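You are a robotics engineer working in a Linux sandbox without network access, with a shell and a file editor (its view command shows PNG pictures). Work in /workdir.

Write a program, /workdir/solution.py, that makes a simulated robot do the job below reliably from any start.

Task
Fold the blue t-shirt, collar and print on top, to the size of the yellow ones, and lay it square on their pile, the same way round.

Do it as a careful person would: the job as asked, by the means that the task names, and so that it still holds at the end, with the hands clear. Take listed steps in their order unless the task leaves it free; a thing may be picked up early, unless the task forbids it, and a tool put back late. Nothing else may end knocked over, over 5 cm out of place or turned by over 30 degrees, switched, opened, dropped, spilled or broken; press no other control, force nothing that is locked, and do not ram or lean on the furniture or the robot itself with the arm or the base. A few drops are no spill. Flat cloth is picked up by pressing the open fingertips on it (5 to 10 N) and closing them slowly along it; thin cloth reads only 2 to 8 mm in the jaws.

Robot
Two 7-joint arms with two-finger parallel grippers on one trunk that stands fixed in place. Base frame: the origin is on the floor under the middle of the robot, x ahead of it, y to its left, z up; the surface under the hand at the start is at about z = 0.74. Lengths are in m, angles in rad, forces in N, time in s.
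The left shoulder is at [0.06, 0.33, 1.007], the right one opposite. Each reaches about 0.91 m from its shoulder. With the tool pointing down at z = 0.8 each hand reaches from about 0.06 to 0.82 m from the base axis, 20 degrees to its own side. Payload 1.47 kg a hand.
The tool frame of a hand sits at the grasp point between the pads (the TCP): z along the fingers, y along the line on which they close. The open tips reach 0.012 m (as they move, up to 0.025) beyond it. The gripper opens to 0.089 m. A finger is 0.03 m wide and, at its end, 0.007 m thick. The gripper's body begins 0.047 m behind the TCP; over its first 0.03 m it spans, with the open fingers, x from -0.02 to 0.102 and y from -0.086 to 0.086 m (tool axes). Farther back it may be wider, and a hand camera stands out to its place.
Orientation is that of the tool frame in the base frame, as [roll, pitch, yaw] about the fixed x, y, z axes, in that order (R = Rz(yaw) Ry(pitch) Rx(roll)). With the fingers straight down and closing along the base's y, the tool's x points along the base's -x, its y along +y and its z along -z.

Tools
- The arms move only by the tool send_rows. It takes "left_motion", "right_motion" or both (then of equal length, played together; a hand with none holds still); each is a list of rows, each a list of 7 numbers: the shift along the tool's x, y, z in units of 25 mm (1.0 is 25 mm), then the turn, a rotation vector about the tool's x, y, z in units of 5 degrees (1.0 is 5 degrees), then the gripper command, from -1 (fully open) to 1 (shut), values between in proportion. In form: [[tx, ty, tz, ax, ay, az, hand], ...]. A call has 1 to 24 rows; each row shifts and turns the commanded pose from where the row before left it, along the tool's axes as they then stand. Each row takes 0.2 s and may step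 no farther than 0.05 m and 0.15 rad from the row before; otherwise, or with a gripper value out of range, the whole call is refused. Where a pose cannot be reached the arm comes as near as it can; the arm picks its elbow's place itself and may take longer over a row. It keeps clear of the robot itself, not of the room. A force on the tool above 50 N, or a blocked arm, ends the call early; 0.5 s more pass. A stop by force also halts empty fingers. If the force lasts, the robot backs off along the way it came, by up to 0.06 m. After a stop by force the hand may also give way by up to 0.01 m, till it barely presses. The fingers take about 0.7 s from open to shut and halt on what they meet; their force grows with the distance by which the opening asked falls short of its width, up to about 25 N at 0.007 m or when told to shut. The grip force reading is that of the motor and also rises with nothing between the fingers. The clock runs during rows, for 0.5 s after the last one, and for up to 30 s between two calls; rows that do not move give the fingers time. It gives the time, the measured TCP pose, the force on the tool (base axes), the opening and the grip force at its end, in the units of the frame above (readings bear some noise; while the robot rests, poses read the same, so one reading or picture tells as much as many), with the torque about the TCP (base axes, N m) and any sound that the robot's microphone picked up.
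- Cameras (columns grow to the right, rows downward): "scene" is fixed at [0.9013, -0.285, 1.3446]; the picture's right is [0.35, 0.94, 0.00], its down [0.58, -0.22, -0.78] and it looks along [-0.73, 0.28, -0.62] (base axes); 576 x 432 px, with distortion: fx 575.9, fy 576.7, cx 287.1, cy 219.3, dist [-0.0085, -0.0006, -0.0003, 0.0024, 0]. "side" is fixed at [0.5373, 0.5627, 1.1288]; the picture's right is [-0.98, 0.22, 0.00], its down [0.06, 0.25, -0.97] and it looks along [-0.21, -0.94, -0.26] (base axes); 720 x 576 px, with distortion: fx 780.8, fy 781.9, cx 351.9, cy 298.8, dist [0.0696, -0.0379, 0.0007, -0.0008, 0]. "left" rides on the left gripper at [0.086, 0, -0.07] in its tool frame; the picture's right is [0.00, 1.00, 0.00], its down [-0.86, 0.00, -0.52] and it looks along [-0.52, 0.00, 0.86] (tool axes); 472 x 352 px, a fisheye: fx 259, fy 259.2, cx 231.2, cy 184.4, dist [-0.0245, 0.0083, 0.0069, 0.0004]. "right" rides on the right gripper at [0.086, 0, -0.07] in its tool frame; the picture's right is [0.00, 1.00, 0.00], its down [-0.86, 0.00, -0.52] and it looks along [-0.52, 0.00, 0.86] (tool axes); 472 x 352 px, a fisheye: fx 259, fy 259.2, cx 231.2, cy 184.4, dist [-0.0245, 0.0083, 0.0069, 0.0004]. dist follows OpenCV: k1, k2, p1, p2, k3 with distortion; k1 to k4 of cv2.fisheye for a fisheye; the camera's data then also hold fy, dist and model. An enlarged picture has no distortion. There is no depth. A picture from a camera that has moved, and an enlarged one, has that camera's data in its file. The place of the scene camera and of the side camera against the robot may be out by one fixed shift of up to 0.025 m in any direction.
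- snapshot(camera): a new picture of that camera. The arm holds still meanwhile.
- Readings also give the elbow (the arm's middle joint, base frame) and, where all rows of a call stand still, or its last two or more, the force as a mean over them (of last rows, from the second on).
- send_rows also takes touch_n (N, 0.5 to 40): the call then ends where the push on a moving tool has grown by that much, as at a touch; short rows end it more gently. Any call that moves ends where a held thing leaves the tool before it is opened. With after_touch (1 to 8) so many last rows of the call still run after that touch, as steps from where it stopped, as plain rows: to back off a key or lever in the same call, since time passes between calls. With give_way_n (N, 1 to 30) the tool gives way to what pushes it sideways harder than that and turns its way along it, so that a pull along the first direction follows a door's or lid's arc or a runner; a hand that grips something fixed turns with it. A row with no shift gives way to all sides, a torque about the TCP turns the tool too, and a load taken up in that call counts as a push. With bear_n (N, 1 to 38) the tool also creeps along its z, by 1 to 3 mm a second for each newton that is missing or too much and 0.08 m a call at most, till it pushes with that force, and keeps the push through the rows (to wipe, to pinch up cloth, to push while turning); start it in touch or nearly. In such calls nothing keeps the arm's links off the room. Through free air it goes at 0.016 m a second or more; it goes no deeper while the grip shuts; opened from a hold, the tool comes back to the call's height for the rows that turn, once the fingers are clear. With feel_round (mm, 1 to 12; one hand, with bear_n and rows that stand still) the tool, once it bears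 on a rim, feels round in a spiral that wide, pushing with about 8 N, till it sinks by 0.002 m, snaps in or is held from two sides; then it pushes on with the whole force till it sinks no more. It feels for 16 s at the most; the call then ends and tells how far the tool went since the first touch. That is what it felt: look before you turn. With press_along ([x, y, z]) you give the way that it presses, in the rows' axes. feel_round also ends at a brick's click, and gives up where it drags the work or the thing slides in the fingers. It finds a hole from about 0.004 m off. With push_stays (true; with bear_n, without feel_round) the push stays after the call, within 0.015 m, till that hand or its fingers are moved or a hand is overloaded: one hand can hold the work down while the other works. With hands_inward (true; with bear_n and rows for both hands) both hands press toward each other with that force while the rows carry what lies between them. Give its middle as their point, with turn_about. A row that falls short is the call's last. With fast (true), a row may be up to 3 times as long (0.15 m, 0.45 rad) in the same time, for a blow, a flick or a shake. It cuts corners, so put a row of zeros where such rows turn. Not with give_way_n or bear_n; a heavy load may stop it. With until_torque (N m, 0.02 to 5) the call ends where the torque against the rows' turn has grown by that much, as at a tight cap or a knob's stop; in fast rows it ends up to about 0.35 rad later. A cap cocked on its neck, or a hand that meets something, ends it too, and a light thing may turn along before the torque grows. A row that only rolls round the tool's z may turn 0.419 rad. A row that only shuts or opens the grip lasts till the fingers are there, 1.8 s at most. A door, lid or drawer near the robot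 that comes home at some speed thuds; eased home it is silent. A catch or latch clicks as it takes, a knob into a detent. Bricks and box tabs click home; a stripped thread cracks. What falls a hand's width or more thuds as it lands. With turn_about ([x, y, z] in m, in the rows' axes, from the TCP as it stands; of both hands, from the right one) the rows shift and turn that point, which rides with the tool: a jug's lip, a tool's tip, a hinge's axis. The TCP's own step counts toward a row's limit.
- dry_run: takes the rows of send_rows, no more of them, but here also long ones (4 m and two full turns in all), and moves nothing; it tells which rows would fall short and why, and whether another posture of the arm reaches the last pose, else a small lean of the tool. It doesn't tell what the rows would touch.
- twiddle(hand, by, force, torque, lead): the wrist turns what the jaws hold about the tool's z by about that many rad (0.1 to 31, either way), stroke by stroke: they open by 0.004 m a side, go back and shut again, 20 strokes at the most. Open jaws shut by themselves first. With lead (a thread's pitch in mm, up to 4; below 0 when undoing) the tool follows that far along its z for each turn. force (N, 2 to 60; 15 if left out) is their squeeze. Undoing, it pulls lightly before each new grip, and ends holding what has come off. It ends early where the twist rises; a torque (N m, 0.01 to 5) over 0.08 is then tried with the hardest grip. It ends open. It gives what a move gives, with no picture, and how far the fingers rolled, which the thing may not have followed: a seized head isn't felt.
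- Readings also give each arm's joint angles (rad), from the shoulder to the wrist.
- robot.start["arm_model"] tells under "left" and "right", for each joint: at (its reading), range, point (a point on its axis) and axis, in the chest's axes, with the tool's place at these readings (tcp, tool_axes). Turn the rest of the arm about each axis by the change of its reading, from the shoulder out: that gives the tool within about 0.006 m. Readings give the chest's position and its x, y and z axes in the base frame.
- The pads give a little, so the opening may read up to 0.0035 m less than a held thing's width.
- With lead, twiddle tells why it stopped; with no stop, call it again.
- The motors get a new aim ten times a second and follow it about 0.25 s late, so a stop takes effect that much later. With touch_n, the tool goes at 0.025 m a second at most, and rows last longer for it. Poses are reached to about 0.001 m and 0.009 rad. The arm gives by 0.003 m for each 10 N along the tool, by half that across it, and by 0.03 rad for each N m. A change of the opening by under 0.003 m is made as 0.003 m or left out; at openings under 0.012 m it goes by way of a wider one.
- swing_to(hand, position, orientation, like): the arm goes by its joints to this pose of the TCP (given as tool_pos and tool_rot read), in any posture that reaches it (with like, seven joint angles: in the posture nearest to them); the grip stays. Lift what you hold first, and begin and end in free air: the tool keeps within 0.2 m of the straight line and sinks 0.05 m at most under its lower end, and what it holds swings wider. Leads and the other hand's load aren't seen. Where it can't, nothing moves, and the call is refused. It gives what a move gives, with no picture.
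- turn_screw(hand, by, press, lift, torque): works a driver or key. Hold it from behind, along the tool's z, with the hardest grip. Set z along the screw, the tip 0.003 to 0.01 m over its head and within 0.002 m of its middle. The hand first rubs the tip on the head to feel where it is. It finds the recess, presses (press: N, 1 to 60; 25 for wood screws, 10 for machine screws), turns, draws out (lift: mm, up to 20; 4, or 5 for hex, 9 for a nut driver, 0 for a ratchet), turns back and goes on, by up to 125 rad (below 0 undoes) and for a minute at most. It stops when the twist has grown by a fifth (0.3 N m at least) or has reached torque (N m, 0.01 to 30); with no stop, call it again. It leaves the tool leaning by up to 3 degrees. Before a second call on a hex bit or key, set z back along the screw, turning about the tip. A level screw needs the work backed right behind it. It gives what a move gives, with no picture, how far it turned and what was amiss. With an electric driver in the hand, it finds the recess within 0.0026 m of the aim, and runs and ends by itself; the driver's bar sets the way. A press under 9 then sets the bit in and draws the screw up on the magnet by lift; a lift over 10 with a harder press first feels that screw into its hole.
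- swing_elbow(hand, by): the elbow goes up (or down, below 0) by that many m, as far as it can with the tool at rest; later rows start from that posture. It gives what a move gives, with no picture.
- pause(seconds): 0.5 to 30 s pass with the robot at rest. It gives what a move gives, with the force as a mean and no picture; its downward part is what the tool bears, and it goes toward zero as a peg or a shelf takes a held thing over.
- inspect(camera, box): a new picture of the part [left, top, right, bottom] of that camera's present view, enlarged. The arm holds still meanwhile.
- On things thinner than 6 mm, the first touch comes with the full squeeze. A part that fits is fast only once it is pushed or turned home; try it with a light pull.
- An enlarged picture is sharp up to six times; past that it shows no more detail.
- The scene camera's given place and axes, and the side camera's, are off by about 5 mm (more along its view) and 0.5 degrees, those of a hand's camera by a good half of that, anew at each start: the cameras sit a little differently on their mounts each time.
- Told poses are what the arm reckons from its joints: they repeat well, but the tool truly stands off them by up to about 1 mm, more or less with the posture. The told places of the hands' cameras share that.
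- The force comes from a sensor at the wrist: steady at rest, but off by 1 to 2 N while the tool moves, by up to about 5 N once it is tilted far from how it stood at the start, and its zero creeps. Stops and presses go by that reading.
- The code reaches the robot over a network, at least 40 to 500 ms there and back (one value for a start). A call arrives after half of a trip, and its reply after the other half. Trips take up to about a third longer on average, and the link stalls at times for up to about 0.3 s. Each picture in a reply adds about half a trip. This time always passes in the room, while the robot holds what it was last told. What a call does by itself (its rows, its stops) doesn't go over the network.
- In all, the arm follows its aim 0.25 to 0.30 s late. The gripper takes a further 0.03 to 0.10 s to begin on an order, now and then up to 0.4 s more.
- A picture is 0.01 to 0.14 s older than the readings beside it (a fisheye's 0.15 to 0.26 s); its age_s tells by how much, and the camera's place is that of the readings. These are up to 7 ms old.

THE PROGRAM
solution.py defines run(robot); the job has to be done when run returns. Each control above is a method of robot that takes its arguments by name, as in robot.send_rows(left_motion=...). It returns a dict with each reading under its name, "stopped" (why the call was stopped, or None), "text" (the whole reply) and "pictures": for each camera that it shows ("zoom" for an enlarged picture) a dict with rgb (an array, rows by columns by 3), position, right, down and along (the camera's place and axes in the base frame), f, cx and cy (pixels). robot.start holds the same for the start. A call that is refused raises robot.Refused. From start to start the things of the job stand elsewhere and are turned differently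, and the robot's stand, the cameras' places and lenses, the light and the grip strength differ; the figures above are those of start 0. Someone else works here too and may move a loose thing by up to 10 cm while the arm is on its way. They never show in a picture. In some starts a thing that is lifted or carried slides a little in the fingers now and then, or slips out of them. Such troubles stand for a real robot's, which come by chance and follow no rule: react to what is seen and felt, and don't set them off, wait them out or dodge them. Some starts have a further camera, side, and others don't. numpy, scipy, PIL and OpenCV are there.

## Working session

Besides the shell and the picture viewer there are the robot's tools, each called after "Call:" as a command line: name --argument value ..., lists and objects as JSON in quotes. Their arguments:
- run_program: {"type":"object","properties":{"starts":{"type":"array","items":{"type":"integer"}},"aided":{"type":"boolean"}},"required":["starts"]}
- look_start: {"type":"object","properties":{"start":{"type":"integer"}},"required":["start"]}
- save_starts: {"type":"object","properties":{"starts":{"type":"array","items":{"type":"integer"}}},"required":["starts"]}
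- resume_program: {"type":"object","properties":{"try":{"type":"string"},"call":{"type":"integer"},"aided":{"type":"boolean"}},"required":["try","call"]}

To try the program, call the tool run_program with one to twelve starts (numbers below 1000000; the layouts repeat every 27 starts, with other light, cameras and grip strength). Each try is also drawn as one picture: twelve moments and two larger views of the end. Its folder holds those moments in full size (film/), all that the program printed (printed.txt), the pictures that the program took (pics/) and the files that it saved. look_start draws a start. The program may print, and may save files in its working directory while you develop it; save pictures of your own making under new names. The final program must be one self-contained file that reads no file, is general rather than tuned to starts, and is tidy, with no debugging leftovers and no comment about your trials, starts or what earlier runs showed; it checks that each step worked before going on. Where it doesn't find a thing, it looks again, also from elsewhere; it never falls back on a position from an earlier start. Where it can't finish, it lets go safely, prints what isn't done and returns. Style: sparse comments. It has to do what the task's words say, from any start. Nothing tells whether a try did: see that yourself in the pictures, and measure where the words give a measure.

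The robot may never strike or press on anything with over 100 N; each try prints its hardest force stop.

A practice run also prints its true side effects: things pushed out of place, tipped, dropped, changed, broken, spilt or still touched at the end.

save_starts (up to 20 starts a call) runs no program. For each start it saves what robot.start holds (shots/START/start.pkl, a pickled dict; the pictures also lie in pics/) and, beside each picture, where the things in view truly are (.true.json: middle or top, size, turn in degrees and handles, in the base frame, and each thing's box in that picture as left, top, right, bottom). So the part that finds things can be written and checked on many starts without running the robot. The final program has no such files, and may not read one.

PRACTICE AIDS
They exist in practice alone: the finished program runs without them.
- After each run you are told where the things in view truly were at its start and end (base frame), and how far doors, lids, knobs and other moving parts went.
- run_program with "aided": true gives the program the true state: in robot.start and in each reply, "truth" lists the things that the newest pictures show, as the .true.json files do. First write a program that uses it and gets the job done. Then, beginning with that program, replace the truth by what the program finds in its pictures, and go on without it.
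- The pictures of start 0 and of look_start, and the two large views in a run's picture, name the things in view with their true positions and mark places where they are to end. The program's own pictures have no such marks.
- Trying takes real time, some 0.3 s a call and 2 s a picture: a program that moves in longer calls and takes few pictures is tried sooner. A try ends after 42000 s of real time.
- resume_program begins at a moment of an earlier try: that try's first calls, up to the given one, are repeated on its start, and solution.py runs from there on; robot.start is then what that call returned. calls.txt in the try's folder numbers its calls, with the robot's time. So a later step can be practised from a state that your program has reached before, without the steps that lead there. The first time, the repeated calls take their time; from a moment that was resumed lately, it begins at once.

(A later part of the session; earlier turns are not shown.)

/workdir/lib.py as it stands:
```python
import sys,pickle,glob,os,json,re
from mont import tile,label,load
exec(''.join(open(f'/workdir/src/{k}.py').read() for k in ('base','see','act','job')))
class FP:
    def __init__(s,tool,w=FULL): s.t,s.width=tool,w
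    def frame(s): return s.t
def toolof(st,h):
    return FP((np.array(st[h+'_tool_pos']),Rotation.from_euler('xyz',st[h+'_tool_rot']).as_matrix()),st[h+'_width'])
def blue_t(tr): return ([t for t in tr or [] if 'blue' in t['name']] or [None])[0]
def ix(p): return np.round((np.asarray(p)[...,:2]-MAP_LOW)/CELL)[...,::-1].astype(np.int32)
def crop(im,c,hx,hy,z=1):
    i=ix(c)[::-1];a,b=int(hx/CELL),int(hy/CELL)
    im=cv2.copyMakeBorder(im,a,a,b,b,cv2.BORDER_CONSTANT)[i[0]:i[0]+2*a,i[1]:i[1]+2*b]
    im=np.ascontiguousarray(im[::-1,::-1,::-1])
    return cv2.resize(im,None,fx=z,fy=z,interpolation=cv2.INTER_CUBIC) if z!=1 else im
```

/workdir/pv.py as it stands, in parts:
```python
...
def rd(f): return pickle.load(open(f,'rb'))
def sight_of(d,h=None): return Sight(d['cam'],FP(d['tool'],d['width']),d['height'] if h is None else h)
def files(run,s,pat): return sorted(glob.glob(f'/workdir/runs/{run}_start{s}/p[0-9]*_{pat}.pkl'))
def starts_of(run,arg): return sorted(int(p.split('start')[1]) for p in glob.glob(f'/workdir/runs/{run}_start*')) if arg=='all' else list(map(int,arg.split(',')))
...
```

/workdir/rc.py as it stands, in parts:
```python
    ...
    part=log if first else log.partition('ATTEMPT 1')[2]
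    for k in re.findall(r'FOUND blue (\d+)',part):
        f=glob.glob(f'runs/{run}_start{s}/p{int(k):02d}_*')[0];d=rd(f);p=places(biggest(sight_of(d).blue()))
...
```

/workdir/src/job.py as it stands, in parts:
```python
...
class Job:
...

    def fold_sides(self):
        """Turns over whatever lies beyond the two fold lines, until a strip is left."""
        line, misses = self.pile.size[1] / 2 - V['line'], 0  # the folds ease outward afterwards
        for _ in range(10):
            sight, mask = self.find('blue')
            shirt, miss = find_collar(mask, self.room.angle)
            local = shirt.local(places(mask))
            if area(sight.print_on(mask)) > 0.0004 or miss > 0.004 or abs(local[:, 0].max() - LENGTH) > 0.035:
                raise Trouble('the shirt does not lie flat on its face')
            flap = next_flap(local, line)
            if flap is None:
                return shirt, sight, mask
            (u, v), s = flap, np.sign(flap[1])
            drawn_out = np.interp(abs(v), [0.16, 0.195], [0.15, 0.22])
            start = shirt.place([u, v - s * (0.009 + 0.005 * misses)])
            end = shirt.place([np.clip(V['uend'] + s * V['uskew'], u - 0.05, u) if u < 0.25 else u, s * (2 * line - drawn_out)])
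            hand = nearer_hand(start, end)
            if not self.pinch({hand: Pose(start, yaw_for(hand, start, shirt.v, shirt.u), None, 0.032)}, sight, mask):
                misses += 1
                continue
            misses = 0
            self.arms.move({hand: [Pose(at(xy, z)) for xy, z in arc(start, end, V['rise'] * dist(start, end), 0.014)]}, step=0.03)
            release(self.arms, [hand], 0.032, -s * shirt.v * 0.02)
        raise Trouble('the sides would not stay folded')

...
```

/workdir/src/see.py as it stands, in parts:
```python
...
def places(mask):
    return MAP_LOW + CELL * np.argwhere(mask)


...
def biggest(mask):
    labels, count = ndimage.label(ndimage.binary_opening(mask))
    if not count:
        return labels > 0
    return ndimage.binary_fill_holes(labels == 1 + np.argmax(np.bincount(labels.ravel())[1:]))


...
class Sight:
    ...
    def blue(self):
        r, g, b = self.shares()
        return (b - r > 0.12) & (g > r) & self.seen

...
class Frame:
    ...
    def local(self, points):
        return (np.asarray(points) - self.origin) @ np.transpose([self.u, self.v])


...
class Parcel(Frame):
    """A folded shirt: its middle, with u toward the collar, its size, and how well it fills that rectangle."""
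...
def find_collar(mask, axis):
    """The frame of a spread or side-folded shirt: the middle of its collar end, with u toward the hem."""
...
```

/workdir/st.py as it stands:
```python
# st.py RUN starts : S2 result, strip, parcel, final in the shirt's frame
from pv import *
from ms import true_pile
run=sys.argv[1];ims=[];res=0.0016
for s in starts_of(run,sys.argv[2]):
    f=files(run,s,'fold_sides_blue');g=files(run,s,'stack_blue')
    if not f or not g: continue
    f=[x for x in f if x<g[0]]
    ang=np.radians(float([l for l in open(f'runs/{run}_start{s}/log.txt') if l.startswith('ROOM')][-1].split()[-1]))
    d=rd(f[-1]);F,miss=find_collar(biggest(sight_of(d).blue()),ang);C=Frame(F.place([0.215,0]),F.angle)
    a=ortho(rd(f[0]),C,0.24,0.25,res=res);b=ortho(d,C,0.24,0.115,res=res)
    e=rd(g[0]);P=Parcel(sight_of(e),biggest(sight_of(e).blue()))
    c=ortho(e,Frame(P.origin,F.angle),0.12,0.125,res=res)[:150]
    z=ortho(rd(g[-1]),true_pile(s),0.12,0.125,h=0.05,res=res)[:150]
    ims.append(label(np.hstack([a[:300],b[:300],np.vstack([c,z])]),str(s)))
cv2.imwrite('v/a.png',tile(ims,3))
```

Call:
run_program --starts '[171,172,173,174,175,176,177,178,179,180,183,188]' --aided true

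```text
start 171: the program ran to its end; ended at 313 s after 123 calls; force stops 0; side effects: none; picture: runs/023_start171/film.png
truly, at the start (base frame, m): blue t-shirt middle [0.617, -0.005, 0.772], its own corners (two of the hem, then the upper outer ends) [[0.541, 0.019, 0.741], [0.612, 0.001, 0.741], [0.629, -0.115, 0.741], [0.593, 0.086, 0.741]], the middle of its top edge [0.688, -0.056, 0.745], 20% lying open; folded yellow t-shirt middle [0.639, 0.275, 0.771], turned -107.0 degrees; folded yellow t-shirt middle [0.648, 0.277, 0.75], turned -110.0 degrees
truly, at the end (base frame, m): blue t-shirt middle [0.627, 0.285, 0.797], its own corners (two of the hem, then the upper outer ends) [[0.681, 0.292, 0.794], [0.664, 0.252, 0.787], [0.684, 0.3, 0.802], [0.645, 0.242, 0.796]], the middle of its top edge [0.735, 0.247, 0.783], 26% lying open
The blue t-shirt lies folded on the pile.

start 172: the program ran to its end; ended at 259 s after 120 calls; force stops 0; side effects: none; picture: runs/023_start172/film.png
truly, at the start (base frame, m): blue t-shirt middle [0.574, -0.045, 0.772], its own corners (two of the hem, then the upper outer ends) [[0.497, -0.066, 0.741], [0.567, -0.043, 0.741], [0.643, -0.131, 0.741], [0.504, 0.019, 0.741]], the middle of its top edge [0.661, -0.05, 0.745], 20% lying open; folded yellow t-shirt middle [0.558, 0.194, 0.771], turned -109.0 degrees; folded yellow t-shirt middle [0.567, 0.196, 0.75], turned -112.0 degrees
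truly, at the end (base frame, m): blue t-shirt middle [0.547, 0.201, 0.797], its own corners (two of the hem, then the upper outer ends) [[0.58, 0.184, 0.795], [0.587, 0.16, 0.787], [0.606, 0.248, 0.805], [0.567, 0.216, 0.791]], the middle of its top edge [0.662, 0.153, 0.783], 26% lying open
The blue t-shirt lies folded on the pile.

start 173: the program ran to its end; ended at 288 s after 119 calls; force stops 0; side effects: none; picture: runs/023_start173/film.png
truly, at the start (base frame, m): blue t-shirt middle [0.493, -0.186, 0.772], its own corners (two of the hem, then the upper outer ends) [[0.414, -0.178, 0.741], [0.486, -0.181, 0.741], [0.526, -0.291, 0.741], [0.451, -0.101, 0.741]], the middle of its top edge [0.572, -0.222, 0.745], 20% lying open; folded yellow t-shirt middle [0.371, 0.033, 0.771], turned -89.0 degrees; folded yellow t-shirt middle [0.381, 0.037, 0.75], turned -91.0 degrees
truly, at the end (base frame, m): blue t-shirt middle [0.362, 0.033, 0.797], its own corners (two of the hem, then the upper outer ends) [[0.429, 0.053, 0.785], [0.408, 0.014, 0.79], [0.415, 0.09, 0.805], [0.402, -0.007, 0.794]], the middle of its top edge [0.469, 0.023, 0.783], 25% lying open
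The blue t-shirt lies folded on the pile.

start 174: the program ran to its end; ended at 276 s after 118 calls; force stops 0; side effects: none; picture: runs/023_start174/film.png
truly, at the start (base frame, m): blue t-shirt middle [0.527, -0.113, 0.772], its own corners (two of the hem, then the upper outer ends) [[0.45, -0.094, 0.741], [0.521, -0.107, 0.741], [0.545, -0.222, 0.741], [0.497, -0.023, 0.741]], the middle of its top edge [0.6, -0.159, 0.745], 21% lying open; folded yellow t-shirt middle [0.453, 0.194, 0.771], turned -111.0 degrees; folded yellow t-shirt middle [0.463, 0.197, 0.75], turned -113.0 degrees
truly, at the end (base frame, m): blue t-shirt middle [0.438, 0.198, 0.797], its own corners (two of the hem, then the upper outer ends) [[0.472, 0.183, 0.787], [0.474, 0.153, 0.788], [0.508, 0.218, 0.811], [0.441, 0.243, 0.801]], the middle of its top edge [0.547, 0.145, 0.783], 27% lying open
The blue t-shirt lies folded on the pile.

start 175: the program ran to its end; ended at 293 s after 117 calls; force stops 0; side effects: none; picture: runs/023_start175/film.png
truly, at the start (base frame, m): blue t-shirt middle [0.573, -0.076, 0.772], its own corners (two of the hem, then the upper outer ends) [[0.496, -0.096, 0.741], [0.566, -0.074, 0.741], [0.641, -0.163, 0.741], [0.504, -0.012, 0.741]], the middle of its top edge [0.66, -0.081, 0.745], 20% lying open; folded yellow t-shirt middle [0.509, 0.165, 0.771], turned -88.0 degrees; folded yellow t-shirt middle [0.519, 0.17, 0.75], turned -90.0 degrees
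truly, at the end (base frame, m): blue t-shirt middle [0.488, 0.171, 0.798], its own corners (two of the hem, then the upper outer ends) [[0.562, 0.169, 0.795], [0.559, 0.159, 0.794], [0.513, 0.163, 0.806], [0.478, 0.187, 0.793]], the middle of its top edge [0.595, 0.168, 0.783], 24% lying open
The blue t-shirt lies folded on the pile.

start 176: the program ran to its end; ended at 265 s after 120 calls; force stops 0; side effects: none; picture: runs/023_start176/film.png
truly, at the start (base frame, m): blue t-shirt middle [0.494, -0.03, 0.772], its own corners (two of the hem, then the upper outer ends) [[0.421, -0.061, 0.741], [0.486, -0.029, 0.741], [0.573, -0.106, 0.741], [0.416, 0.024, 0.741]], the middle of its top edge [0.58, -0.023, 0.745], 21% lying open; folded yellow t-shirt middle [0.494, 0.244, 0.771], turned -74.0 degrees; folded yellow t-shirt middle [0.503, 0.256, 0.75], turned -76.0 degrees
truly, at the end (base frame, m): blue t-shirt middle [0.479, 0.246, 0.797], its own corners (two of the hem, then the upper outer ends) [[0.552, 0.287, 0.791], [0.552, 0.229, 0.787], [0.493, 0.261, 0.803], [0.529, 0.224, 0.787]], the middle of its top edge [0.58, 0.27, 0.786], 25% lying open
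The blue t-shirt lies folded on the pile.

start 177: the program ran to its end; ended at 81 s after 37 calls; force stops 0; side effects: none; picture: runs/023_start177/film.png
truly, at the start (base frame, m): blue t-shirt middle [0.542, -0.26, 0.772], its own corners (two of the hem, then the upper outer ends) [[0.464, -0.242, 0.741], [0.536, -0.255, 0.741], [0.561, -0.368, 0.741], [0.51, -0.171, 0.741]], the middle of its top edge [0.616, -0.305, 0.745], 21% lying open; folded yellow t-shirt middle [0.423, -0.033, 0.771], turned -79.0 degrees; folded yellow t-shirt middle [0.434, -0.021, 0.75], turned -81.0 degrees
truly, at the end (base frame, m): blue t-shirt middle [0.385, -0.462, 0.757], its own corners (two of the hem, then the upper outer ends) [[0.374, -0.565, 0.741], [0.281, -0.456, 0.741], [0.537, -0.36, 0.749], [0.436, -0.548, 0.747]], the middle of its top edge [0.331, -0.428, 0.772], 30% lying open
Attempt 1 failed: stopped in row 14 (left hand): the held thing left the tool; the commanded pose is now the measured one.
 if attempt >= V.get('tries', 3): raise RuntimeError('enough')
                                     ^^^^^^^^^^^^^^^^^^^^^^^^^^^^
RuntimeError: enough

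start 178: the program ran to its end; ended at 258 s after 120 calls; force stops 0; side effects: none; picture: runs/023_start178/film.png
truly, at the start (base frame, m): blue t-shirt middle [0.556, -0.053, 0.772], its own corners (two of the hem, then the upper outer ends) [[0.485, -0.089, 0.741], [0.548, -0.052, 0.741], [0.641, -0.123, 0.741], [0.474, -0.005, 0.741]], the middle of its top edge [0.642, -0.04, 0.745], 21% lying open; folded yellow t-shirt middle [0.568, 0.178, 0.771], turned -80.0 degrees; folded yellow t-shirt middle [0.579, 0.19, 0.75], turned -82.0 degrees
truly, at the end (base frame, m): blue t-shirt middle [0.554, 0.174, 0.797], its own corners (two of the hem, then the upper outer ends) [[0.592, 0.185, 0.785], [0.587, 0.153, 0.788], [0.622, 0.23, 0.791], [0.59, 0.187, 0.789]], the middle of its top edge [0.677, 0.192, 0.783], 29% lying open
The blue t-shirt lies folded on the pile.

start 179: the program ran to its end; ended at 248 s after 122 calls; force stops 0; side effects: none; picture: runs/023_start179/film.png
truly, at the start (base frame, m): blue t-shirt middle [0.538, -0.051, 0.772], its own corners (two of the hem, then the upper outer ends) [[0.462, -0.028, 0.741], [0.533, -0.045, 0.741], [0.551, -0.161, 0.741], [0.513, 0.04, 0.741]], the middle of its top edge [0.609, -0.101, 0.745], 20% lying open; folded yellow t-shirt middle [0.518, 0.192, 0.771], turned -69.0 degrees; folded yellow t-shirt middle [0.527, 0.201, 0.75], turned -72.0 degrees
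truly, at the end (base frame, m): blue t-shirt middle [0.502, 0.193, 0.799], its own corners (two of the hem, then the upper outer ends) [[0.547, 0.217, 0.786], [0.553, 0.205, 0.795], [0.514, 0.263, 0.815], [0.483, 0.225, 0.805]], the middle of its top edge [0.609, 0.23, 0.783], 25% lying open
The blue t-shirt lies folded on the pile.

start 180: the program ran to its end; ended at 235 s after 117 calls; force stops 0; side effects: none; picture: runs/023_start180/film.png
truly, at the start (base frame, m): blue t-shirt middle [0.501, -0.103, 0.772], its own corners (two of the hem, then the upper outer ends) [[0.422, -0.111, 0.741], [0.494, -0.1, 0.741], [0.554, -0.2, 0.741], [0.443, -0.028, 0.741]], the middle of its top edge [0.585, -0.123, 0.745], 21% lying open; folded yellow t-shirt middle [0.527, 0.181, 0.771], turned -104.0 degrees; folded yellow t-shirt middle [0.536, 0.18, 0.75], turned -106.0 degrees
truly, at the end (base frame, m): blue t-shirt middle [0.51, 0.185, 0.797], its own corners (two of the hem, then the upper outer ends) [[0.557, 0.173, 0.785], [0.548, 0.157, 0.786], [0.571, 0.214, 0.811], [0.545, 0.123, 0.793]], the middle of its top edge [0.631, 0.159, 0.783], 26% lying open
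The blue t-shirt lies folded on the pile.

start 183: the program ran to its end; ended at 261 s after 128 calls; force stops 0; side effects: none; picture: runs/023_start183/film.png
truly, at the start (base frame, m): blue t-shirt middle [0.528, 0.14, 0.772], its own corners (two of the hem, then the upper outer ends) [[0.452, 0.117, 0.741], [0.52, 0.142, 0.741], [0.599, 0.055, 0.741], [0.457, 0.202, 0.741]], the middle of its top edge [0.615, 0.137, 0.745], 21% lying open; folded yellow t-shirt middle [0.56, 0.383, 0.771], turned -101.0 degrees; folded yellow t-shirt middle [0.57, 0.381, 0.75], turned -103.0 degrees
truly, at the end (base frame, m): blue t-shirt middle [0.552, 0.384, 0.798], its own corners (two of the hem, then the upper outer ends) [[0.627, 0.379, 0.787], [0.601, 0.347, 0.796], [0.591, 0.434, 0.809], [0.571, 0.355, 0.788]], the middle of its top edge [0.661, 0.356, 0.784], 25% lying open
The blue t-shirt lies folded on the pile.

start 188: the program ran to its end; ended at 238 s after 119 calls; force stops 0; side effects: none; picture: runs/023_start188/film.png
truly, at the start (base frame, m): blue t-shirt middle [0.654, -0.04, 0.772], its own corners (two of the hem, then the upper outer ends) [[0.579, -0.015, 0.741], [0.649, -0.034, 0.741], [0.664, -0.15, 0.741], [0.631, 0.052, 0.741]], the middle of its top edge [0.724, -0.092, 0.745], 21% lying open; folded yellow t-shirt middle [0.644, 0.185, 0.771], turned -118.0 degrees; folded yellow t-shirt middle [0.653, 0.189, 0.75], turned -120.0 degrees
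truly, at the end (base frame, m): blue t-shirt middle [0.633, 0.187, 0.796], its own corners (two of the hem, then the upper outer ends) [[0.699, 0.157, 0.8], [0.677, 0.128, 0.788], [0.676, 0.219, 0.807], [0.657, 0.156, 0.801]], the middle of its top edge [0.731, 0.136, 0.783], 27% lying open
The blue t-shirt lies folded on the pile.
```

```bash
cd /workdir; python ms.py 023; grep -h "PINCH lay_by_ends" runs/023_start*/log.txt | sed 's/(\[[^]]*\], [-0-9]*, \[[^]]*\],//g' | tr '\n' ' '; grep -A3 "PINCH lay_by_ends" runs/023_start177/log.txt | cut -c1-260; python st.py 023 171,174,180,172,175,178,183,173,176,179,188
```

```text
   171( 9) strip 134 152 143 134 152 114 | parcel 224x178 f0.89 152 173 173 | final 224x187 f0.90 a  0 185 182 172 out far -6 near  2 left  4 right -5
   172(10) strip 142 151 152 150 142 122 | parcel 216x174 f0.89 156 172 166 | final 231x182 f0.90 a  3 174 182 168 out far  6 near  0 left  1 right -7
   173(11) strip 155 154 153 153 145 129 | parcel 224x168 f0.90 153 166 165 | final 215x182 f0.91 a  2 178 180 164 out far -7 near -4 left -3 right -3
   174(12) strip 149 160 161 160 152 138 | parcel 220x179 f0.88 163 174 172 | final 234x188 f0.90 a -1 183 185 176 out far  0 near  5 left  3 right  0
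   175(13) strip 131 149 150 157 157 148 | parcel 227x173 f0.87 146 166 165 | final 221x176 f0.89 a -3 164 170 166 out far-14 near  6 left  2 right-11
   176(14) strip 130 153 142 137 133 138 | parcel 229x185 f0.83 142 184 156 | final 221x194 f0.85 a  5 174 193 154 out far -9 near  5 left  3 right  3
   177(15)
   178(16) strip 149 159 158 158 153 131 | parcel 242x181 f0.89 160 177 176 | final 235x203 f0.88 a  3 201 192 170 out far  4 near  7 left 16 right -1
   179(17) strip 139 152 150 149 147 131 | parcel 228x175 f0.88 151 170 163 | final 225x180 f0.87 a  2 166 177 163 out far  1 near -3 left -1 right -7
   180(18) strip 152 157 150 148 140 123 | parcel 237x176 f0.87 153 168 166 | final 233x184 f0.89 a  0 182 183 164 out far  3 near  0 left -1 right -3
   183(21) strip 154 154 150 146 132 136 | parcel 215x179 f0.90 163 177 165 | final 216x188 f0.87 a  0 174 187 167 out far -2 near -9 left -6 right  5
   188(26) strip 151 160 163 165 164 154 | parcel 221x187 f0.90 165 183 182 | final 223x198 f0.90 a  3 193 197 182 out far -7 near -1 left  6 right  9
PINCH lay_by_ends True {'l':  0.0025), 'r':  0.0028)} gap 0.090 PINCH lay_by_ends True {'l':  0.0036), 'r':  0.0028)} gap 0.047 PINCH lay_by_ends True {'l':  0.0065), 'r':  0.0041)} gap 0.022 PINCH lay_by_ends True {'l':  0.0029), 'r':  0.0061)} gap 0.090 PINCH lay_by_ends True {'l':  0.0032), 'r':  0.0024)} gap 0.047 PINCH lay_by_ends True {'l':  0.0063), 'r':  0.004)} gap 0.022 PINCH lay_by_ends True {'l':  0.0063), 'r':  0.0053)} gap 0.050 PINCH lay_by_ends True {'l':  0.0065), 'r':  0.0036)} gap 0.050 PINCH lay_by_ends True {'l':  0.0056), 'r':  0.0033)} gap 0.057 PINCH lay_by_ends True {'l':  0.0032), 'r':  0.0064)} gap 0.050 PINCH lay_by_ends True {'l':  0.0033), 'r':  0.0022)} gap 0.048 PINCH lay_by_ends True {'l':  0.0065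), 'r':  0.0048)} gap 0.058 PINCH lay_by_ends True {'l': ([0.505, -0.164], 105, [0.0, 0.0], 0.0063), 'r': ([0.563, -0.38], -255, [0.0, 0.0], 0.0053)} gap 0.050
 28 lay_by_ends send_[12] t=60.0 real=146 L 0.355 -0.259 1.137 w0.0057 F0 q0.8,0.6,-0.3 | R 0.360 -0.537 1.143 w0.0044 F0 q0.2,-0.4,1.2 
 29 lay_by_ends send_[20] t=65.1 real=166 L 0.356 -0.157 1.137 w0.0000 F0 q0.5,0.4,-0.4 | R 0.361 -0.642 1.144 w0.0044 F0 q0.2,-0.2,0.9 ['stopped in row 14 (left hand): the held thing left the tool; the commanded pose is now the measured one']
Traceback (most recent call last):
```

View /workdir/v/a.png

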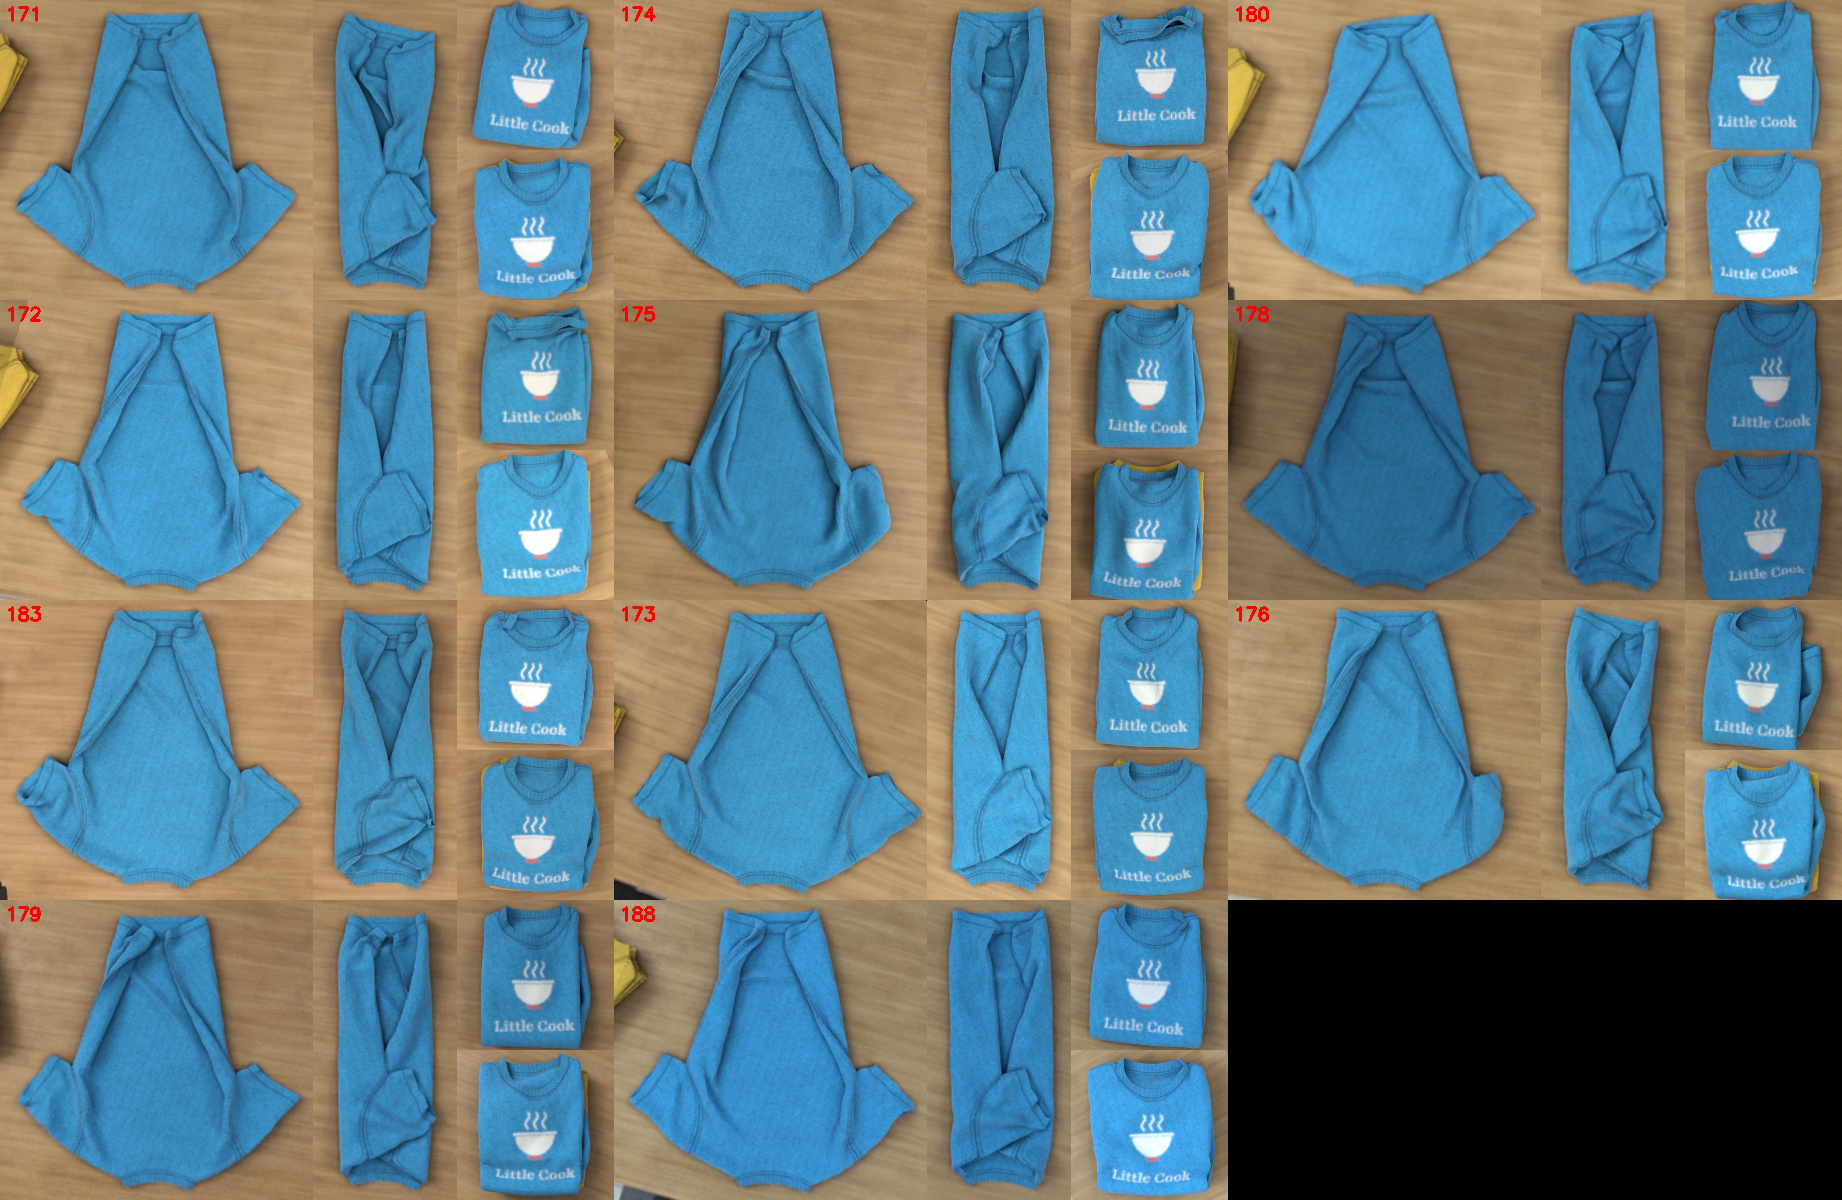

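```bash
cd /workdir && cat > t14.py <<'EOF'
from pv import *
rows=[]
for run in sys.argv[1:]:
  for s in starts_of(run,'all'):
    log=open(f'runs/{run}_start{s}/log.txt').read()
    L=log.split('\n');ang=None;prev=None;pend=None
    for i,l in enumerate(L):
        if l.startswith('ROOM'): ang=np.radians(float(l.split()[-1]))
        if l.startswith('FOUND blue'):
            f=glob.glob(f'runs/{run}_start{s}/p{int(l.split()[2]):02d}_*')[0]
            if 'fold_sides' not in f: prev=pend=None;continue
            m=biggest(sight_of(rd(f),0.004).blue());F,_=find_collar(m,ang);loc=F.local(places(m))
            if pend:
                sd,fl,en=pend;e=[(sd*loc[abs(loc[:,0]-u)<0.006,1]).max() for u in (0.05,0.1,0.16,0.22)]
                rows.append((run,s,sd,*fl,*en,*e));pend=None
            prev=F,loc
        if l.startswith('PINCH fold_sides True') and prev:
            F,loc=prev;g=eval(l[22:l.rindex('}')+1]);h=list(g)[0];p=F.local(g[h][0]);sd=int(np.sign(p[1]))
            mm=re.search(r' %s (\S+) (\S+) '%h.upper(),L[i+1]);en=F.local([float(mm.group(1)),float(mm.group(2))])
            if p[0]<0.25: pend=sd,(p[0],abs(p[1])+0.009),(en[0],sd*en[1])
for r in sorted(rows,key=lambda r:(r[2],r[4])):
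    e=np.array(r[7:]);print('%s %3d %2d flap u%3d v%3d end u%3d v%3d edge %3d %3d %3d %3d  eff %3d'%(*r[:3],*(1000*np.array(r[3:])),1000*(2*e[:3].mean()-r[6])))
EOF
python t14.py 017 021 023
```

```text
021 187 -1 flap u 89 v167 end u 87 v  0 edge  78  82  88  93  eff 165
021 164 -1 flap u 75 v177 end u 74 v-23 edge  84  86  87  84  eff 196
021 170 -1 flap u 84 v182 end u 82 v-32 edge  70  73  76  81  eff 180
023 175 -1 flap u106 v184 end u 97 v-40 edge  65  69  74  76  eff 179
023 176 -1 flap u116 v186 end u 98 v-46 edge  57  62  62  60  eff 168
021 167 -1 flap u102 v202 end u 98 v-57 edge  67  68  70  70  eff 194
021 181 -1 flap u146 v215 end u 99 v-55 edge  77  78  77  78  eff 210
017 112 -1 flap u140 v217 end u102 v-59 edge  77  78  78  79  eff 215
023 171 -1 flap u139 v217 end u 98 v-61 edge  65  68  66  58  eff 195
023 172 -1 flap u139 v217 end u 96 v-60 edge  67  71  72  72  eff 201
021 168 -1 flap u143 v218 end u 97 v-56 edge  72  76  76  72  eff 206
017 123 -1 flap u140 v218 end u100 v-56 edge  77  78  76  75  eff 211
023 174 -1 flap u142 v219 end u 99 v-62 edge  76  79  79  76  eff 220
017 134 -1 flap u133 v220 end u 99 v-54 edge  72  75  73  74  eff 202
023 179 -1 flap u143 v222 end u 97 v-63 edge  69  70  72  72  eff 205
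017 108 -1 flap u139 v222 end u100 v-57 edge  64  67  70  71  eff 192
017 110 -1 flap u141 v223 end u102 v-55 edge  73  76  78  78  eff 208
023 183 -1 flap u130 v223 end u 98 v-61 edge  76  76  74  73  eff 213
023 188 -1 flap u131 v224 end u 99 v-63 edge  73  80  80  81  eff 220
017 129 -1 flap u135 v224 end u102 v-57 edge  75  77  77  76  eff 211
017 128 -1 flap u135 v224 end u101 v-55 edge  78  79  77  78  eff 212
017 115 -1 flap u128 v225 end u100 v-56 edge  76  76  74  76  eff 208
017 117 -1 flap u137 v225 end u101 v-55 edge  82  82  82  80  eff 220
017 125 -1 flap u134 v225 end u101 v-56 edge  80  84  86  87  eff 223
021 164 -1 flap u127 v226 end u 98 v-57 edge  76  77  80  80  eff 213
021 163 -1 flap u134 v226 end u100 v-56 edge  79  81  79  78  eff 216
021 169 -1 flap u129 v227 end u 99 v-56 edge  82  81  81  78  eff 220
021 167 -1 flap u120 v228 end u 98 v-55 edge  79  78  76  74  eff 211
023 178 -1 flap u128 v230 end u 98 v-64 edge  70  72  72  73  eff 207
021 162 -1 flap u123 v231 end u 99 v-58 edge  78  78  76  75  eff 214
023 180 -1 flap u123 v231 end u 98 v-63 edge  80  82  78  77  eff 224
021 182 -1 flap u139 v232 end u 99 v-55 edge  86  86  85  83  eff 227
017 120 -1 flap u130 v233 end u 99 v-57 edge  79  82  81  81  eff 220
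023 173 -1 flap u126 v233 end u 98 v-66 edge  77  77  76  75  eff 221
017 119 -1 flap u128 v235 end u102 v-55 edge  86  85  83  81  eff 225
021 164  1 flap u141 v195 end u111 v-56 edge  79  75  72  71  eff 208
021 181  1 flap u146 v199 end u110 v-55 edge  83  85  85  82  eff 224
017 129  1 flap u136 v202 end u101 v-56 edge  66  69  69  67  eff 192
017 134  1 flap u143 v203 end u101 v-54 edge  83  85  82  79  eff 222
021 162  1 flap u155 v205 end u109 v-57 edge  44  42  45  46  eff 145
017 128  1 flap u132 v205 end u100 v-54 edge  81  84  85  84  eff 222
021 169  1 flap u151 v205 end u109 v-56 edge  82  82  82  81  eff 220
017 115  1 flap u158 v206 end u107 v-53 edge  79  80  82  80  eff 215
021 168  1 flap u156 v210 end u110 v-57 edge  88  86  83  81  eff 230
017 117  1 flap u136 v210 end u101 v-55 edge  80  83  80  79  eff 218
017 123  1 flap u144 v211 end u100 v-54 edge  87  84  82  78  eff 224
017 119  1 flap u151 v212 end u102 v-54 edge  81  80  77  74  eff 214
023 180  1 flap u139 v212 end u112 v-64 edge  71  70  70  70  eff 206
021 170  1 flap u145 v214 end u110 v-58 edge  75  75  75  74  eff 208
023 174  1 flap u147 v215 end u112 v-63 edge  73  77  76  78  eff 214
023 175  1 flap u132 v215 end u111 v-61 edge  70  75  74  79  eff 208
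021 163  1 flap u149 v215 end u109 v-57 edge  79  77  71  68  eff 209
023 172  1 flap u138 v216 end u108 v-61 edge  76  77  77  74  eff 215
021 187  1 flap u136 v217 end u108 v-56 edge  78  76  76  78  eff 211
021 182  1 flap u146 v217 end u112 v-54 edge  80  82  77  75  eff 215
023 179  1 flap u139 v220 end u110 v-63 edge  72  74  75  74  eff 211
023 173  1 flap u140 v220 end u112 v-65 edge  75  72  73  74  eff 213
023 176  1 flap u138 v220 end u110 v-64 edge  73  78  77  76  eff 217
023 183  1 flap u143 v221 end u111 v-61 edge  80  80  76  71  eff 219
017 120  1 flap u139 v221 end u101 v-58 edge  80  82  78  78  eff 219
017 112  1 flap u134 v222 end u102 v-60 edge  75  76  74  72  eff 211
017 108  1 flap u145 v223 end u101 v-57 edge  91  87  84  79  eff 233
023 171  1 flap u133 v223 end u110 v-61 edge  69  72  73  75  eff 205
017 110  1 flap u139 v227 end u101 v-53 edge  83  81  79  75  eff 216
021 167  1 flap u117 v227 end u109 v-55 edge  75  84  88  86  eff 221
017 125  1 flap u136 v228 end u101 v-58 edge  79  81  82  79  eff 220
023 188  1 flap u142 v228 end u111 v-62 edge  78  74  77  79  eff 216
021 164  1 flap u137 v228 end u111 v-56 edge  86  86  85  85  eff 229
023 178  1 flap u134 v228 end u109 v-61 edge  78  82  80  80  eff 222
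021 167  1 flap u122 v235 end u110 v-55 edge  84  91  90  87  eff 232
```

```bash
cd /workdir && grep -B14 -m1 "^Traceback" <(sed -n '/ATTEMPT 1/,$p' runs/021_start163/log.txt) | cut -c1-420; sed -n '/ATTEMPT 2/,$p' runs/021_start163/log.txt | head -6 | cut -c1-420; echo; grep -B7 -m1 "^Traceback" <(sed -n '/ATTEMPT 1/,$p' runs/021_start166/log.txt) | cut -c1-420;  echo; grep -B5 -m1 "^Traceback" <(sed -n '/ATTEMPT 1/,$p' runs/021_start167/log.txt) | cut -c1-320; grep -B3 -m1 "^Traceback" <(sed -n '/ATTEMPT 1/,$p' runs/021_start168/log.txt) | cut -c1-320
```

```text
149 spread swing[0] t=324.1 real=1 L 0.302 0.501 1.178 w0.0399 F1 q-0.6,-0.5,0.2 | R 0.690 -0.051 1.183 w0.0889 F1 q0.5,0.6,0.5 
150 spread pause[0] t=325.2 real=1 L 0.302 0.501 1.178 w0.0399 F0 q-0.6,-0.5,0.2 | R 0.690 -0.051 1.183 w0.0889 F1 q0.5,0.6,0.5 
FOUND blue 31 [ 0.787 -0.054] {'name': 'blue t-shirt', 'centre': [0.764, -0.057, 0.753], 'corners': [[0.656, 0.004, 0.754], [0.666, -0.142, 0.757], [0.888, -0.131, 0.741], [0.881, 0.038, 0.75]], 'top_z': 0.778, 'own_corners': [[0.786, -0.055, 0.75], [0.794, -0.079, 0.751], [0.805, 0.004, 0.761], [0.833, -0.108, 0.742]], 'lies_open': 0.28, 'neck': [0.901, -0.057, 0.744]}
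ROOM [ 0.75 -0.09] 0
153 lay_by_ends send_[17] t=330.9 real=4 L 0.855 0.120 0.939 w0.0399 F1 q0.1,0.9,1.1 | R 0.696 -0.219 0.945 w0.0395 F1 q0.1,0.7,-0.6 
154 lay_by_ends send_[4] t=333.2 real=2 L 0.853 0.020 0.859 w0.0399 F1 q0.3,1.2,1.3 | R 0.697 -0.123 0.844 w0.0395 F1 q0.2,0.8,-0.4 
157 lay_by_ends send_[3] t=335.9 real=22 L 0.854 0.020 0.785 w0.0399 F1 q0.3,1.3,1.3 | R 0.697 -0.122 0.774 w0.0395 F3 q0.2,0.9,-0.4 
158 lay_by_ends send_[6] t=339.2 real=68 L 0.864 0.016 0.772 w0.0000 F1 q0.3,1.5,1.2 | R 0.698 -0.119 0.774 w0.0049 F7 q0.2,0.9,-0.4 
159 lay_by_ends send_[7] t=342.2 real=32 L 0.865 0.015 0.889 w0.0399 F0 q0.4,1.6,1.2 | R 0.698 -0.122 0.886 w0.0395 F1 q0.2,0.8,-0.4 
PINCH lay_by_ends False {'l': ([0.87, 0.014], 225, [0.7, -0.27], 0.0399), 'r': ([0.697, -0.121], -135, [0.0, 0.0], 0.0395)} gap 0.019
160 spread send_[19] t=344.9 real=2 L 0.862 0.077 0.923 w0.0399 F1 q0.3,1.5,1.1 | R 0.697 -0.174 0.942 w0.0429 F1 q0.2,0.7,-0.4 ['left hand out of reach, approached as far as the arm can: row 3 (row 3: joint 4 at its end (1 is at the shoulder); short by 0.038 m and 0.035 rad)']
161 spread send_[17] t=345.9 real=1 L 0.861 0.079 0.924 w0.0399 F1 q0.3,1.5,1.1 | R 0.697 -0.167 0.955 w0.0889 F1 q0.2,0.6,-0.4 ['left hand out of reach, approached as far as the arm can: row 1 (row 1: joint 4 at its end (1 is at the shoulder); short by 0.042 m and 0.035 rad)']
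162 spread send_[17] t=346.9 real=1 L 0.861 0.079 0.926 w0.0399 F1 q0.3,1.5,1.1 | R 0.696 -0.160 0.969 w0.0889 F1 q0.2,0.6,-0.3 ['left hand out of reach, approached as far as the arm can: row 1 (row 1: joint 4 at its end (1 is at the shoulder); short by 0.042 m and 0.035 rad)']
163 spread send_[17] t=347.9 real=1 L 0.861 0.081 0.926 w0.0399 F1 q0.3,1.5,1.1 | R 0.696 -0.154 0.982 w0.0889 F1 q0.2,0.6,-0.3 ['left hand out of reach, approached as far as the arm can: row 1 (row 1: joint 4 at its end (1 is at the shoulder); short by 0.042 m and 0.035 rad)']
Traceback (most recent call last):
ATTEMPT 2
169 shake_out send_[16] t=356.1 real=1 L 0.845 0.152 0.940 w0.0448 F1 q0.2,1.5,1.0 | R 0.610 -0.260 1.038 w0.0483 F2 q0.0,0.2,-0.4 ['left hand out of reach, approached as far as the arm can: row 2 (row 2: joint 4 at its end (1 is at the shoulder); short by 0.036 m and 0.017 rad)']
170 shake_out send_[15] t=357.8 real=1 L 0.843 0.154 0.941 w0.0448 F1 q0.2,1.5,1.0 | R 0.615 -0.246 1.048 w0.0885 F1 q0.1,0.2,-0.4 ['left hand out of reach, approached as far as the arm can: row 1 (row 1: joint 4 at its end (1 is at the shoulder); short by 0.044 m and 0.035 rad)']
171 shake_out send_[15] t=359.6 real=1 L 0.842 0.154 0.943 w0.0448 F1 q0.2,1.4,1.0 | R 0.619 -0.234 1.057 w0.0885 F1 q0.1,0.2,-0.3 ['left hand out of reach, approached as far as the arm can: row 1 (row 1: joint 4 at its end (1 is at the shoulder); short by 0.044 m and 0.035 rad)']
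172 shake_out send_[15] t=360.7 real=1 L 0.841 0.156 0.944 w0.0448 F1 q0.2,1.4,1.0 | R 0.625 -0.222 1.066 w0.0885 F1 q0.1,0.3,-0.2 ['left hand out of reach, approached as far as the arm can: row 1 (row 1: joint 4 at its end (1 is at the shoulder); short by 0.044 m and 0.035 rad)']
Traceback (most recent call last):

ROOM [ 0.66 -0.16] 5
 89 lay_by_hem send_[24] t=203.9 real=5 L 0.551 -0.036 1.015 w0.0372 F1 q0.3,0.1,-0.8 | R 0.435 -0.417 1.022 w0.0517 F1 q0.5,-0.4,-1.6 
 90 lay_by_hem send_[10] t=206.8 real=2 L 0.670 -0.279 0.935 w0.0344 F1 q0.7,1.1,-1.5 | R 0.408 -0.511 0.943 w0.0355 F1 q0.5,-0.4,-2.5 
 91 lay_by_hem send_[4] t=208.3 real=1 L 0.671 -0.329 0.893 w0.0344 F1 q0.8,1.5,-1.5 | R 0.406 -0.445 0.878 w0.0355 F0 q0.6,-0.3,-2.4 ['left hand out of reach, approached as far as the arm can: row 2 (row 2: the arm is stretched; short by 0.021 m and 0.017 rad)']
 92 lay_by_hem send_[2] t=209.4 real=1 L 0.670 -0.330 0.892 w0.0344 F1 q0.8,1.5,-1.5 | R 0.407 -0.428 0.862 w0.0355 F0 q0.6,-0.3,-2.4 ['left hand out of reach, approached as far as the arm can: row 1 (row 1: the arm is stretched; short by 0.031 m and 0.017 rad)']
 93 lay_by_hem send_[2] t=210.4 real=1 L 0.670 -0.330 0.893 w0.0344 F2 q0.8,1.5,-1.5 | R 0.407 -0.420 0.854 w0.0355 F1 q0.6,-0.3,-2.4 ['left hand out of reach, approached as far as the arm can: row 1 (row 1: the arm is stretched; short by 0.031 m and 0.017 rad)']
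 94 lay_by_hem send_[2] t=211.4 real=1 L 0.669 -0.330 0.891 w0.0344 F1 q0.8,1.6,-1.5 | R 0.407 -0.415 0.849 w0.0355 F1 q0.6,-0.3,-2.4 ['left hand out of reach, approached as far as the arm can: row 1 (row 1: the arm is stretched; short by 0.031 m and 0.017 rad)']
Traceback (most recent call last):

128 lay_by_ends send_[21] t=267.5 real=5 L 0.462 0.014 0.945 w0.0399 F1 q-0.1,0.1,-0.2 | R 0.563 -0.309 0.946 w0.0399 F0 q0.2,0.2,0.8 
129 lay_by_ends send_[4] t=269.7 real=1 L 0.461 -0.088 0.847 w0.0399 F0 q0.2,0.5,0.2 | R 0.565 -0.209 0.846 w0.0399 F0 q0.3,0.4,1.0 
132 lay_by_ends send_[3] t=271.2 real=6 L 0.462 -0.088 0.774 w0.0399 F0 q0.2,0.7,0.3 | R 0.563 -0.210 0.774 w0.0399 F0 q0.3,0.5,0.9 
133 lay_by_ends send_[6] t=278.5 real=107 L 0.465 -0.090 0.769 w0.0034 F7 q0.3,0.7,0.3 | R 0.565 -0.208 0.770 w0.0042 F7 q0.3,0.5,0.9 
PINCH lay_by_ends True {'l': ([0.464, -0.09], 128, [0.09, -0.12], 0.0034), 'r': ([0.561, -0.206], -232, [-0.09, 0.12], 0.0042)} gap 0.012
Traceback (most recent call last):
128 lay_by_ends send_[3] t=242.4 real=30 L 0.448 -0.005 0.775 w0.0387 F0 q0.1,0.4,-0.4 | R 0.507 -0.139 0.778 w0.0395 F4 q0.5,0.4,1.1 
129 lay_by_ends send_[6] t=245.6 real=91 L 0.449 -0.010 0.769 w0.0057 F7 q0.2,0.4,-0.4 | R 0.508 -0.138 0.776 w0.0031 F7 q0.5,0.4,1.1 
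PINCH lay_by_ends True {'l': ([0.45, -0.011], 109, [0.08, -0.24], 0.0057), 'r': ([0.504, -0.133], -251, [-0.08, 0.24], 0.0031)} gap 0.019
Traceback (most recent call last):
```

```bash
cd /workdir && cat > fm.py <<'EOF'
# fm.py RUNS: final measures incl. sticking out beyond the median edge
from pv import *
def stick(P):
    L=P.local(P.points);o=[]
    for k in (0,1):
        for s in (1,-1):
            e=[(s*L[abs(L[:,1-k]-t)<0.003,k]).max() for t in np.linspace(-0.35,0.35,15)*P.size[1-k]]
            o.append((s*L[:,k]).max()-np.median(e))
    return 1000*np.array(o)
def pct(P):
    L=P.local(P.points);q=np.percentile(L,[2,98],axis=0)
    return 1000*np.array([L[:,0].max()-q[1,0],q[0,0]-L[:,0].min(),L[:,1].max()-q[1,1],q[0,1]-L[:,1].min()])
if __name__=='__main__':
  for run in sys.argv[1:]:
    for s in starts_of(run,'all'):
        f=files(run,s,'stack_blue')
        if len(f)<2: continue
        S=sight_of(rd(f[0]),0.014);Q=Parcel(S,biggest(S.blue()))
        d=rd(f[-1]);S=sight_of(d);P=Parcel(S,biggest(S.blue()))
        if d['height']<0.03: continue
        print(run,s,'parcel %3d %3d f%.2f'%(*(1000*Q.size),Q.fill),'stick %2d %2d %2d %2d'%tuple(stick(Q)),'| final %3d %3d f%.2f'%(*(1000*P.size),P.fill),'stick %2d %2d %2d %2d'%tuple(stick(P)),'pct %2d %2d %2d %2d'%tuple(pct(P)))
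EOF
python fm.py 017 021 023; python pv.py 023 all stack_blue -1 0.15 0.13 6
```

```text
017 108 parcel 242 186 f0.87 stick  3  2  1  8 | final 231 194 f0.89 stick  7  2  5  3 pct 11  7  8  7
017 110 parcel 229 175 f0.90 stick  4  0  8  2 | final 222 180 f0.90 stick  5  1  1  1 pct 10  7  5  6
017 112 parcel 228 170 f0.92 stick  5  0  1  3 | final 217 182 f0.89 stick  6  2  2  2 pct 10  5  8  6
017 115 parcel 243 185 f0.86 stick 11  0  0  5 | final 242 212 f0.84 stick  3  4  5  9 pct  9 10  9 12
017 117 parcel 238 185 f0.91 stick  3  1  1  4 | final 234 204 f0.88 stick  3  1  4  5 pct 10  7  8  8
017 119 parcel 235 179 f0.91 stick  3  0  0  6 | final 229 188 f0.90 stick  5  1  5  3 pct 10  6  8  7
017 120 parcel 233 185 f0.90 stick  3  0  5  4 | final 225 199 f0.87 stick  3  2  7  2 pct  9  7 10  7
017 123 parcel 238 180 f0.89 stick  3  2  2  5 | final 230 192 f0.88 stick  3  1  6  4 pct  9  7  9  7
017 125 parcel 236 198 f0.86 stick  4  2  4 11 | final 233 210 f0.89 stick  4  1  2  3 pct 10  7  8  7
017 128 parcel 234 189 f0.88 stick  6  2  4  8 | final 224 191 f0.89 stick  3  1  3  3 pct  9  7  7  8
017 129 parcel 226 159 f0.92 stick  3  2  1  1 | final 220 169 f0.91 stick  3  1  1  0 pct  8  7  5  5
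017 134 parcel 242 177 f0.84 stick 25  1  2  6 | final 239 199 f0.87 stick  3  1  4  7 pct 10  8  8 10
021 164 parcel 235 189 f0.88 stick  7  2  5  2 | final 238 201 f0.87 stick  8  2  5  4 pct 13  8  9  7
021 167 parcel 219 198 f0.87 stick 19  1  2  1 | final 217 213 f0.88 stick  6  2  6  6 pct 11  6 10 10
021 169 parcel 242 177 f0.93 stick  2  1  0  2 | final 235 199 f0.88 stick  3  1  9  2 pct  9  7 11  8
021 170 parcel 236 189 f0.83 stick  6  1 10 10 | final 235 194 f0.88 stick  6  1  3  6 pct 11  6  6 10
021 181 parcel 237 196 f0.90 stick  4  1  3  1 | final 223 196 f0.88 stick  5  6  2  3 pct 10 10  7  8
021 182 parcel 240 179 f0.90 stick  8  0  2  4 | final 233 185 f0.86 stick  9  1  2  8 pct 13  8  7 10
021 187 parcel 237 191 f0.86 stick  4  2  6  9 | final 231 216 f0.87 stick  3  2  3  8 pct  9  8  8 12
023 171 parcel 225 180 f0.88 stick  5  1  3  4 | final 221 184 f0.90 stick  5  3  2  1 pct 10  9  6  5
023 172 parcel 216 174 f0.89 stick  9  0  1  2 | final 227 180 f0.90 stick  5  1  2  0 pct 10  7  6  5
023 173 parcel 225 169 f0.90 stick  7  1  2  0 | final 214 180 f0.90 stick  8  2  1  3 pct 10  7  5  7
023 174 parcel 221 179 f0.88 stick 13  1  4  1 | final 236 186 f0.90 stick  8  2  1  2 pct 12  7  5  6
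023 175 parcel 227 174 f0.87 stick  7  0  3  5 | final 215 173 f0.89 stick 10  2  3  4 pct 12  6  5  8
023 176 parcel 232 184 f0.83 stick 11  2  1  8 | final 218 192 f0.85 stick  6  2  1  9 pct  9  8  6 12
023 178 parcel 244 182 f0.88 stick  7  1  2  4 | final 231 199 f0.88 stick  6  1  3  6 pct 10  7  7  9
023 179 parcel 229 175 f0.88 stick  7  1  1  6 | final 222 177 f0.88 stick 11  1  1  6 pct 14  6  5  9
023 180 parcel 237 177 f0.87 stick  6  0  5  6 | final 228 181 f0.89 stick  7  1  2  2 pct 12  6  7  6
023 183 parcel 215 179 f0.91 stick  5  2  1  3 | final 214 186 f0.88 stick  5  2  2  5 pct 10  7  6  9
023 188 parcel 223 187 f0.90 stick  4  1  1  2 | final 220 194 f0.89 stick  7  1  1  1 pct 11  7  6  7
```

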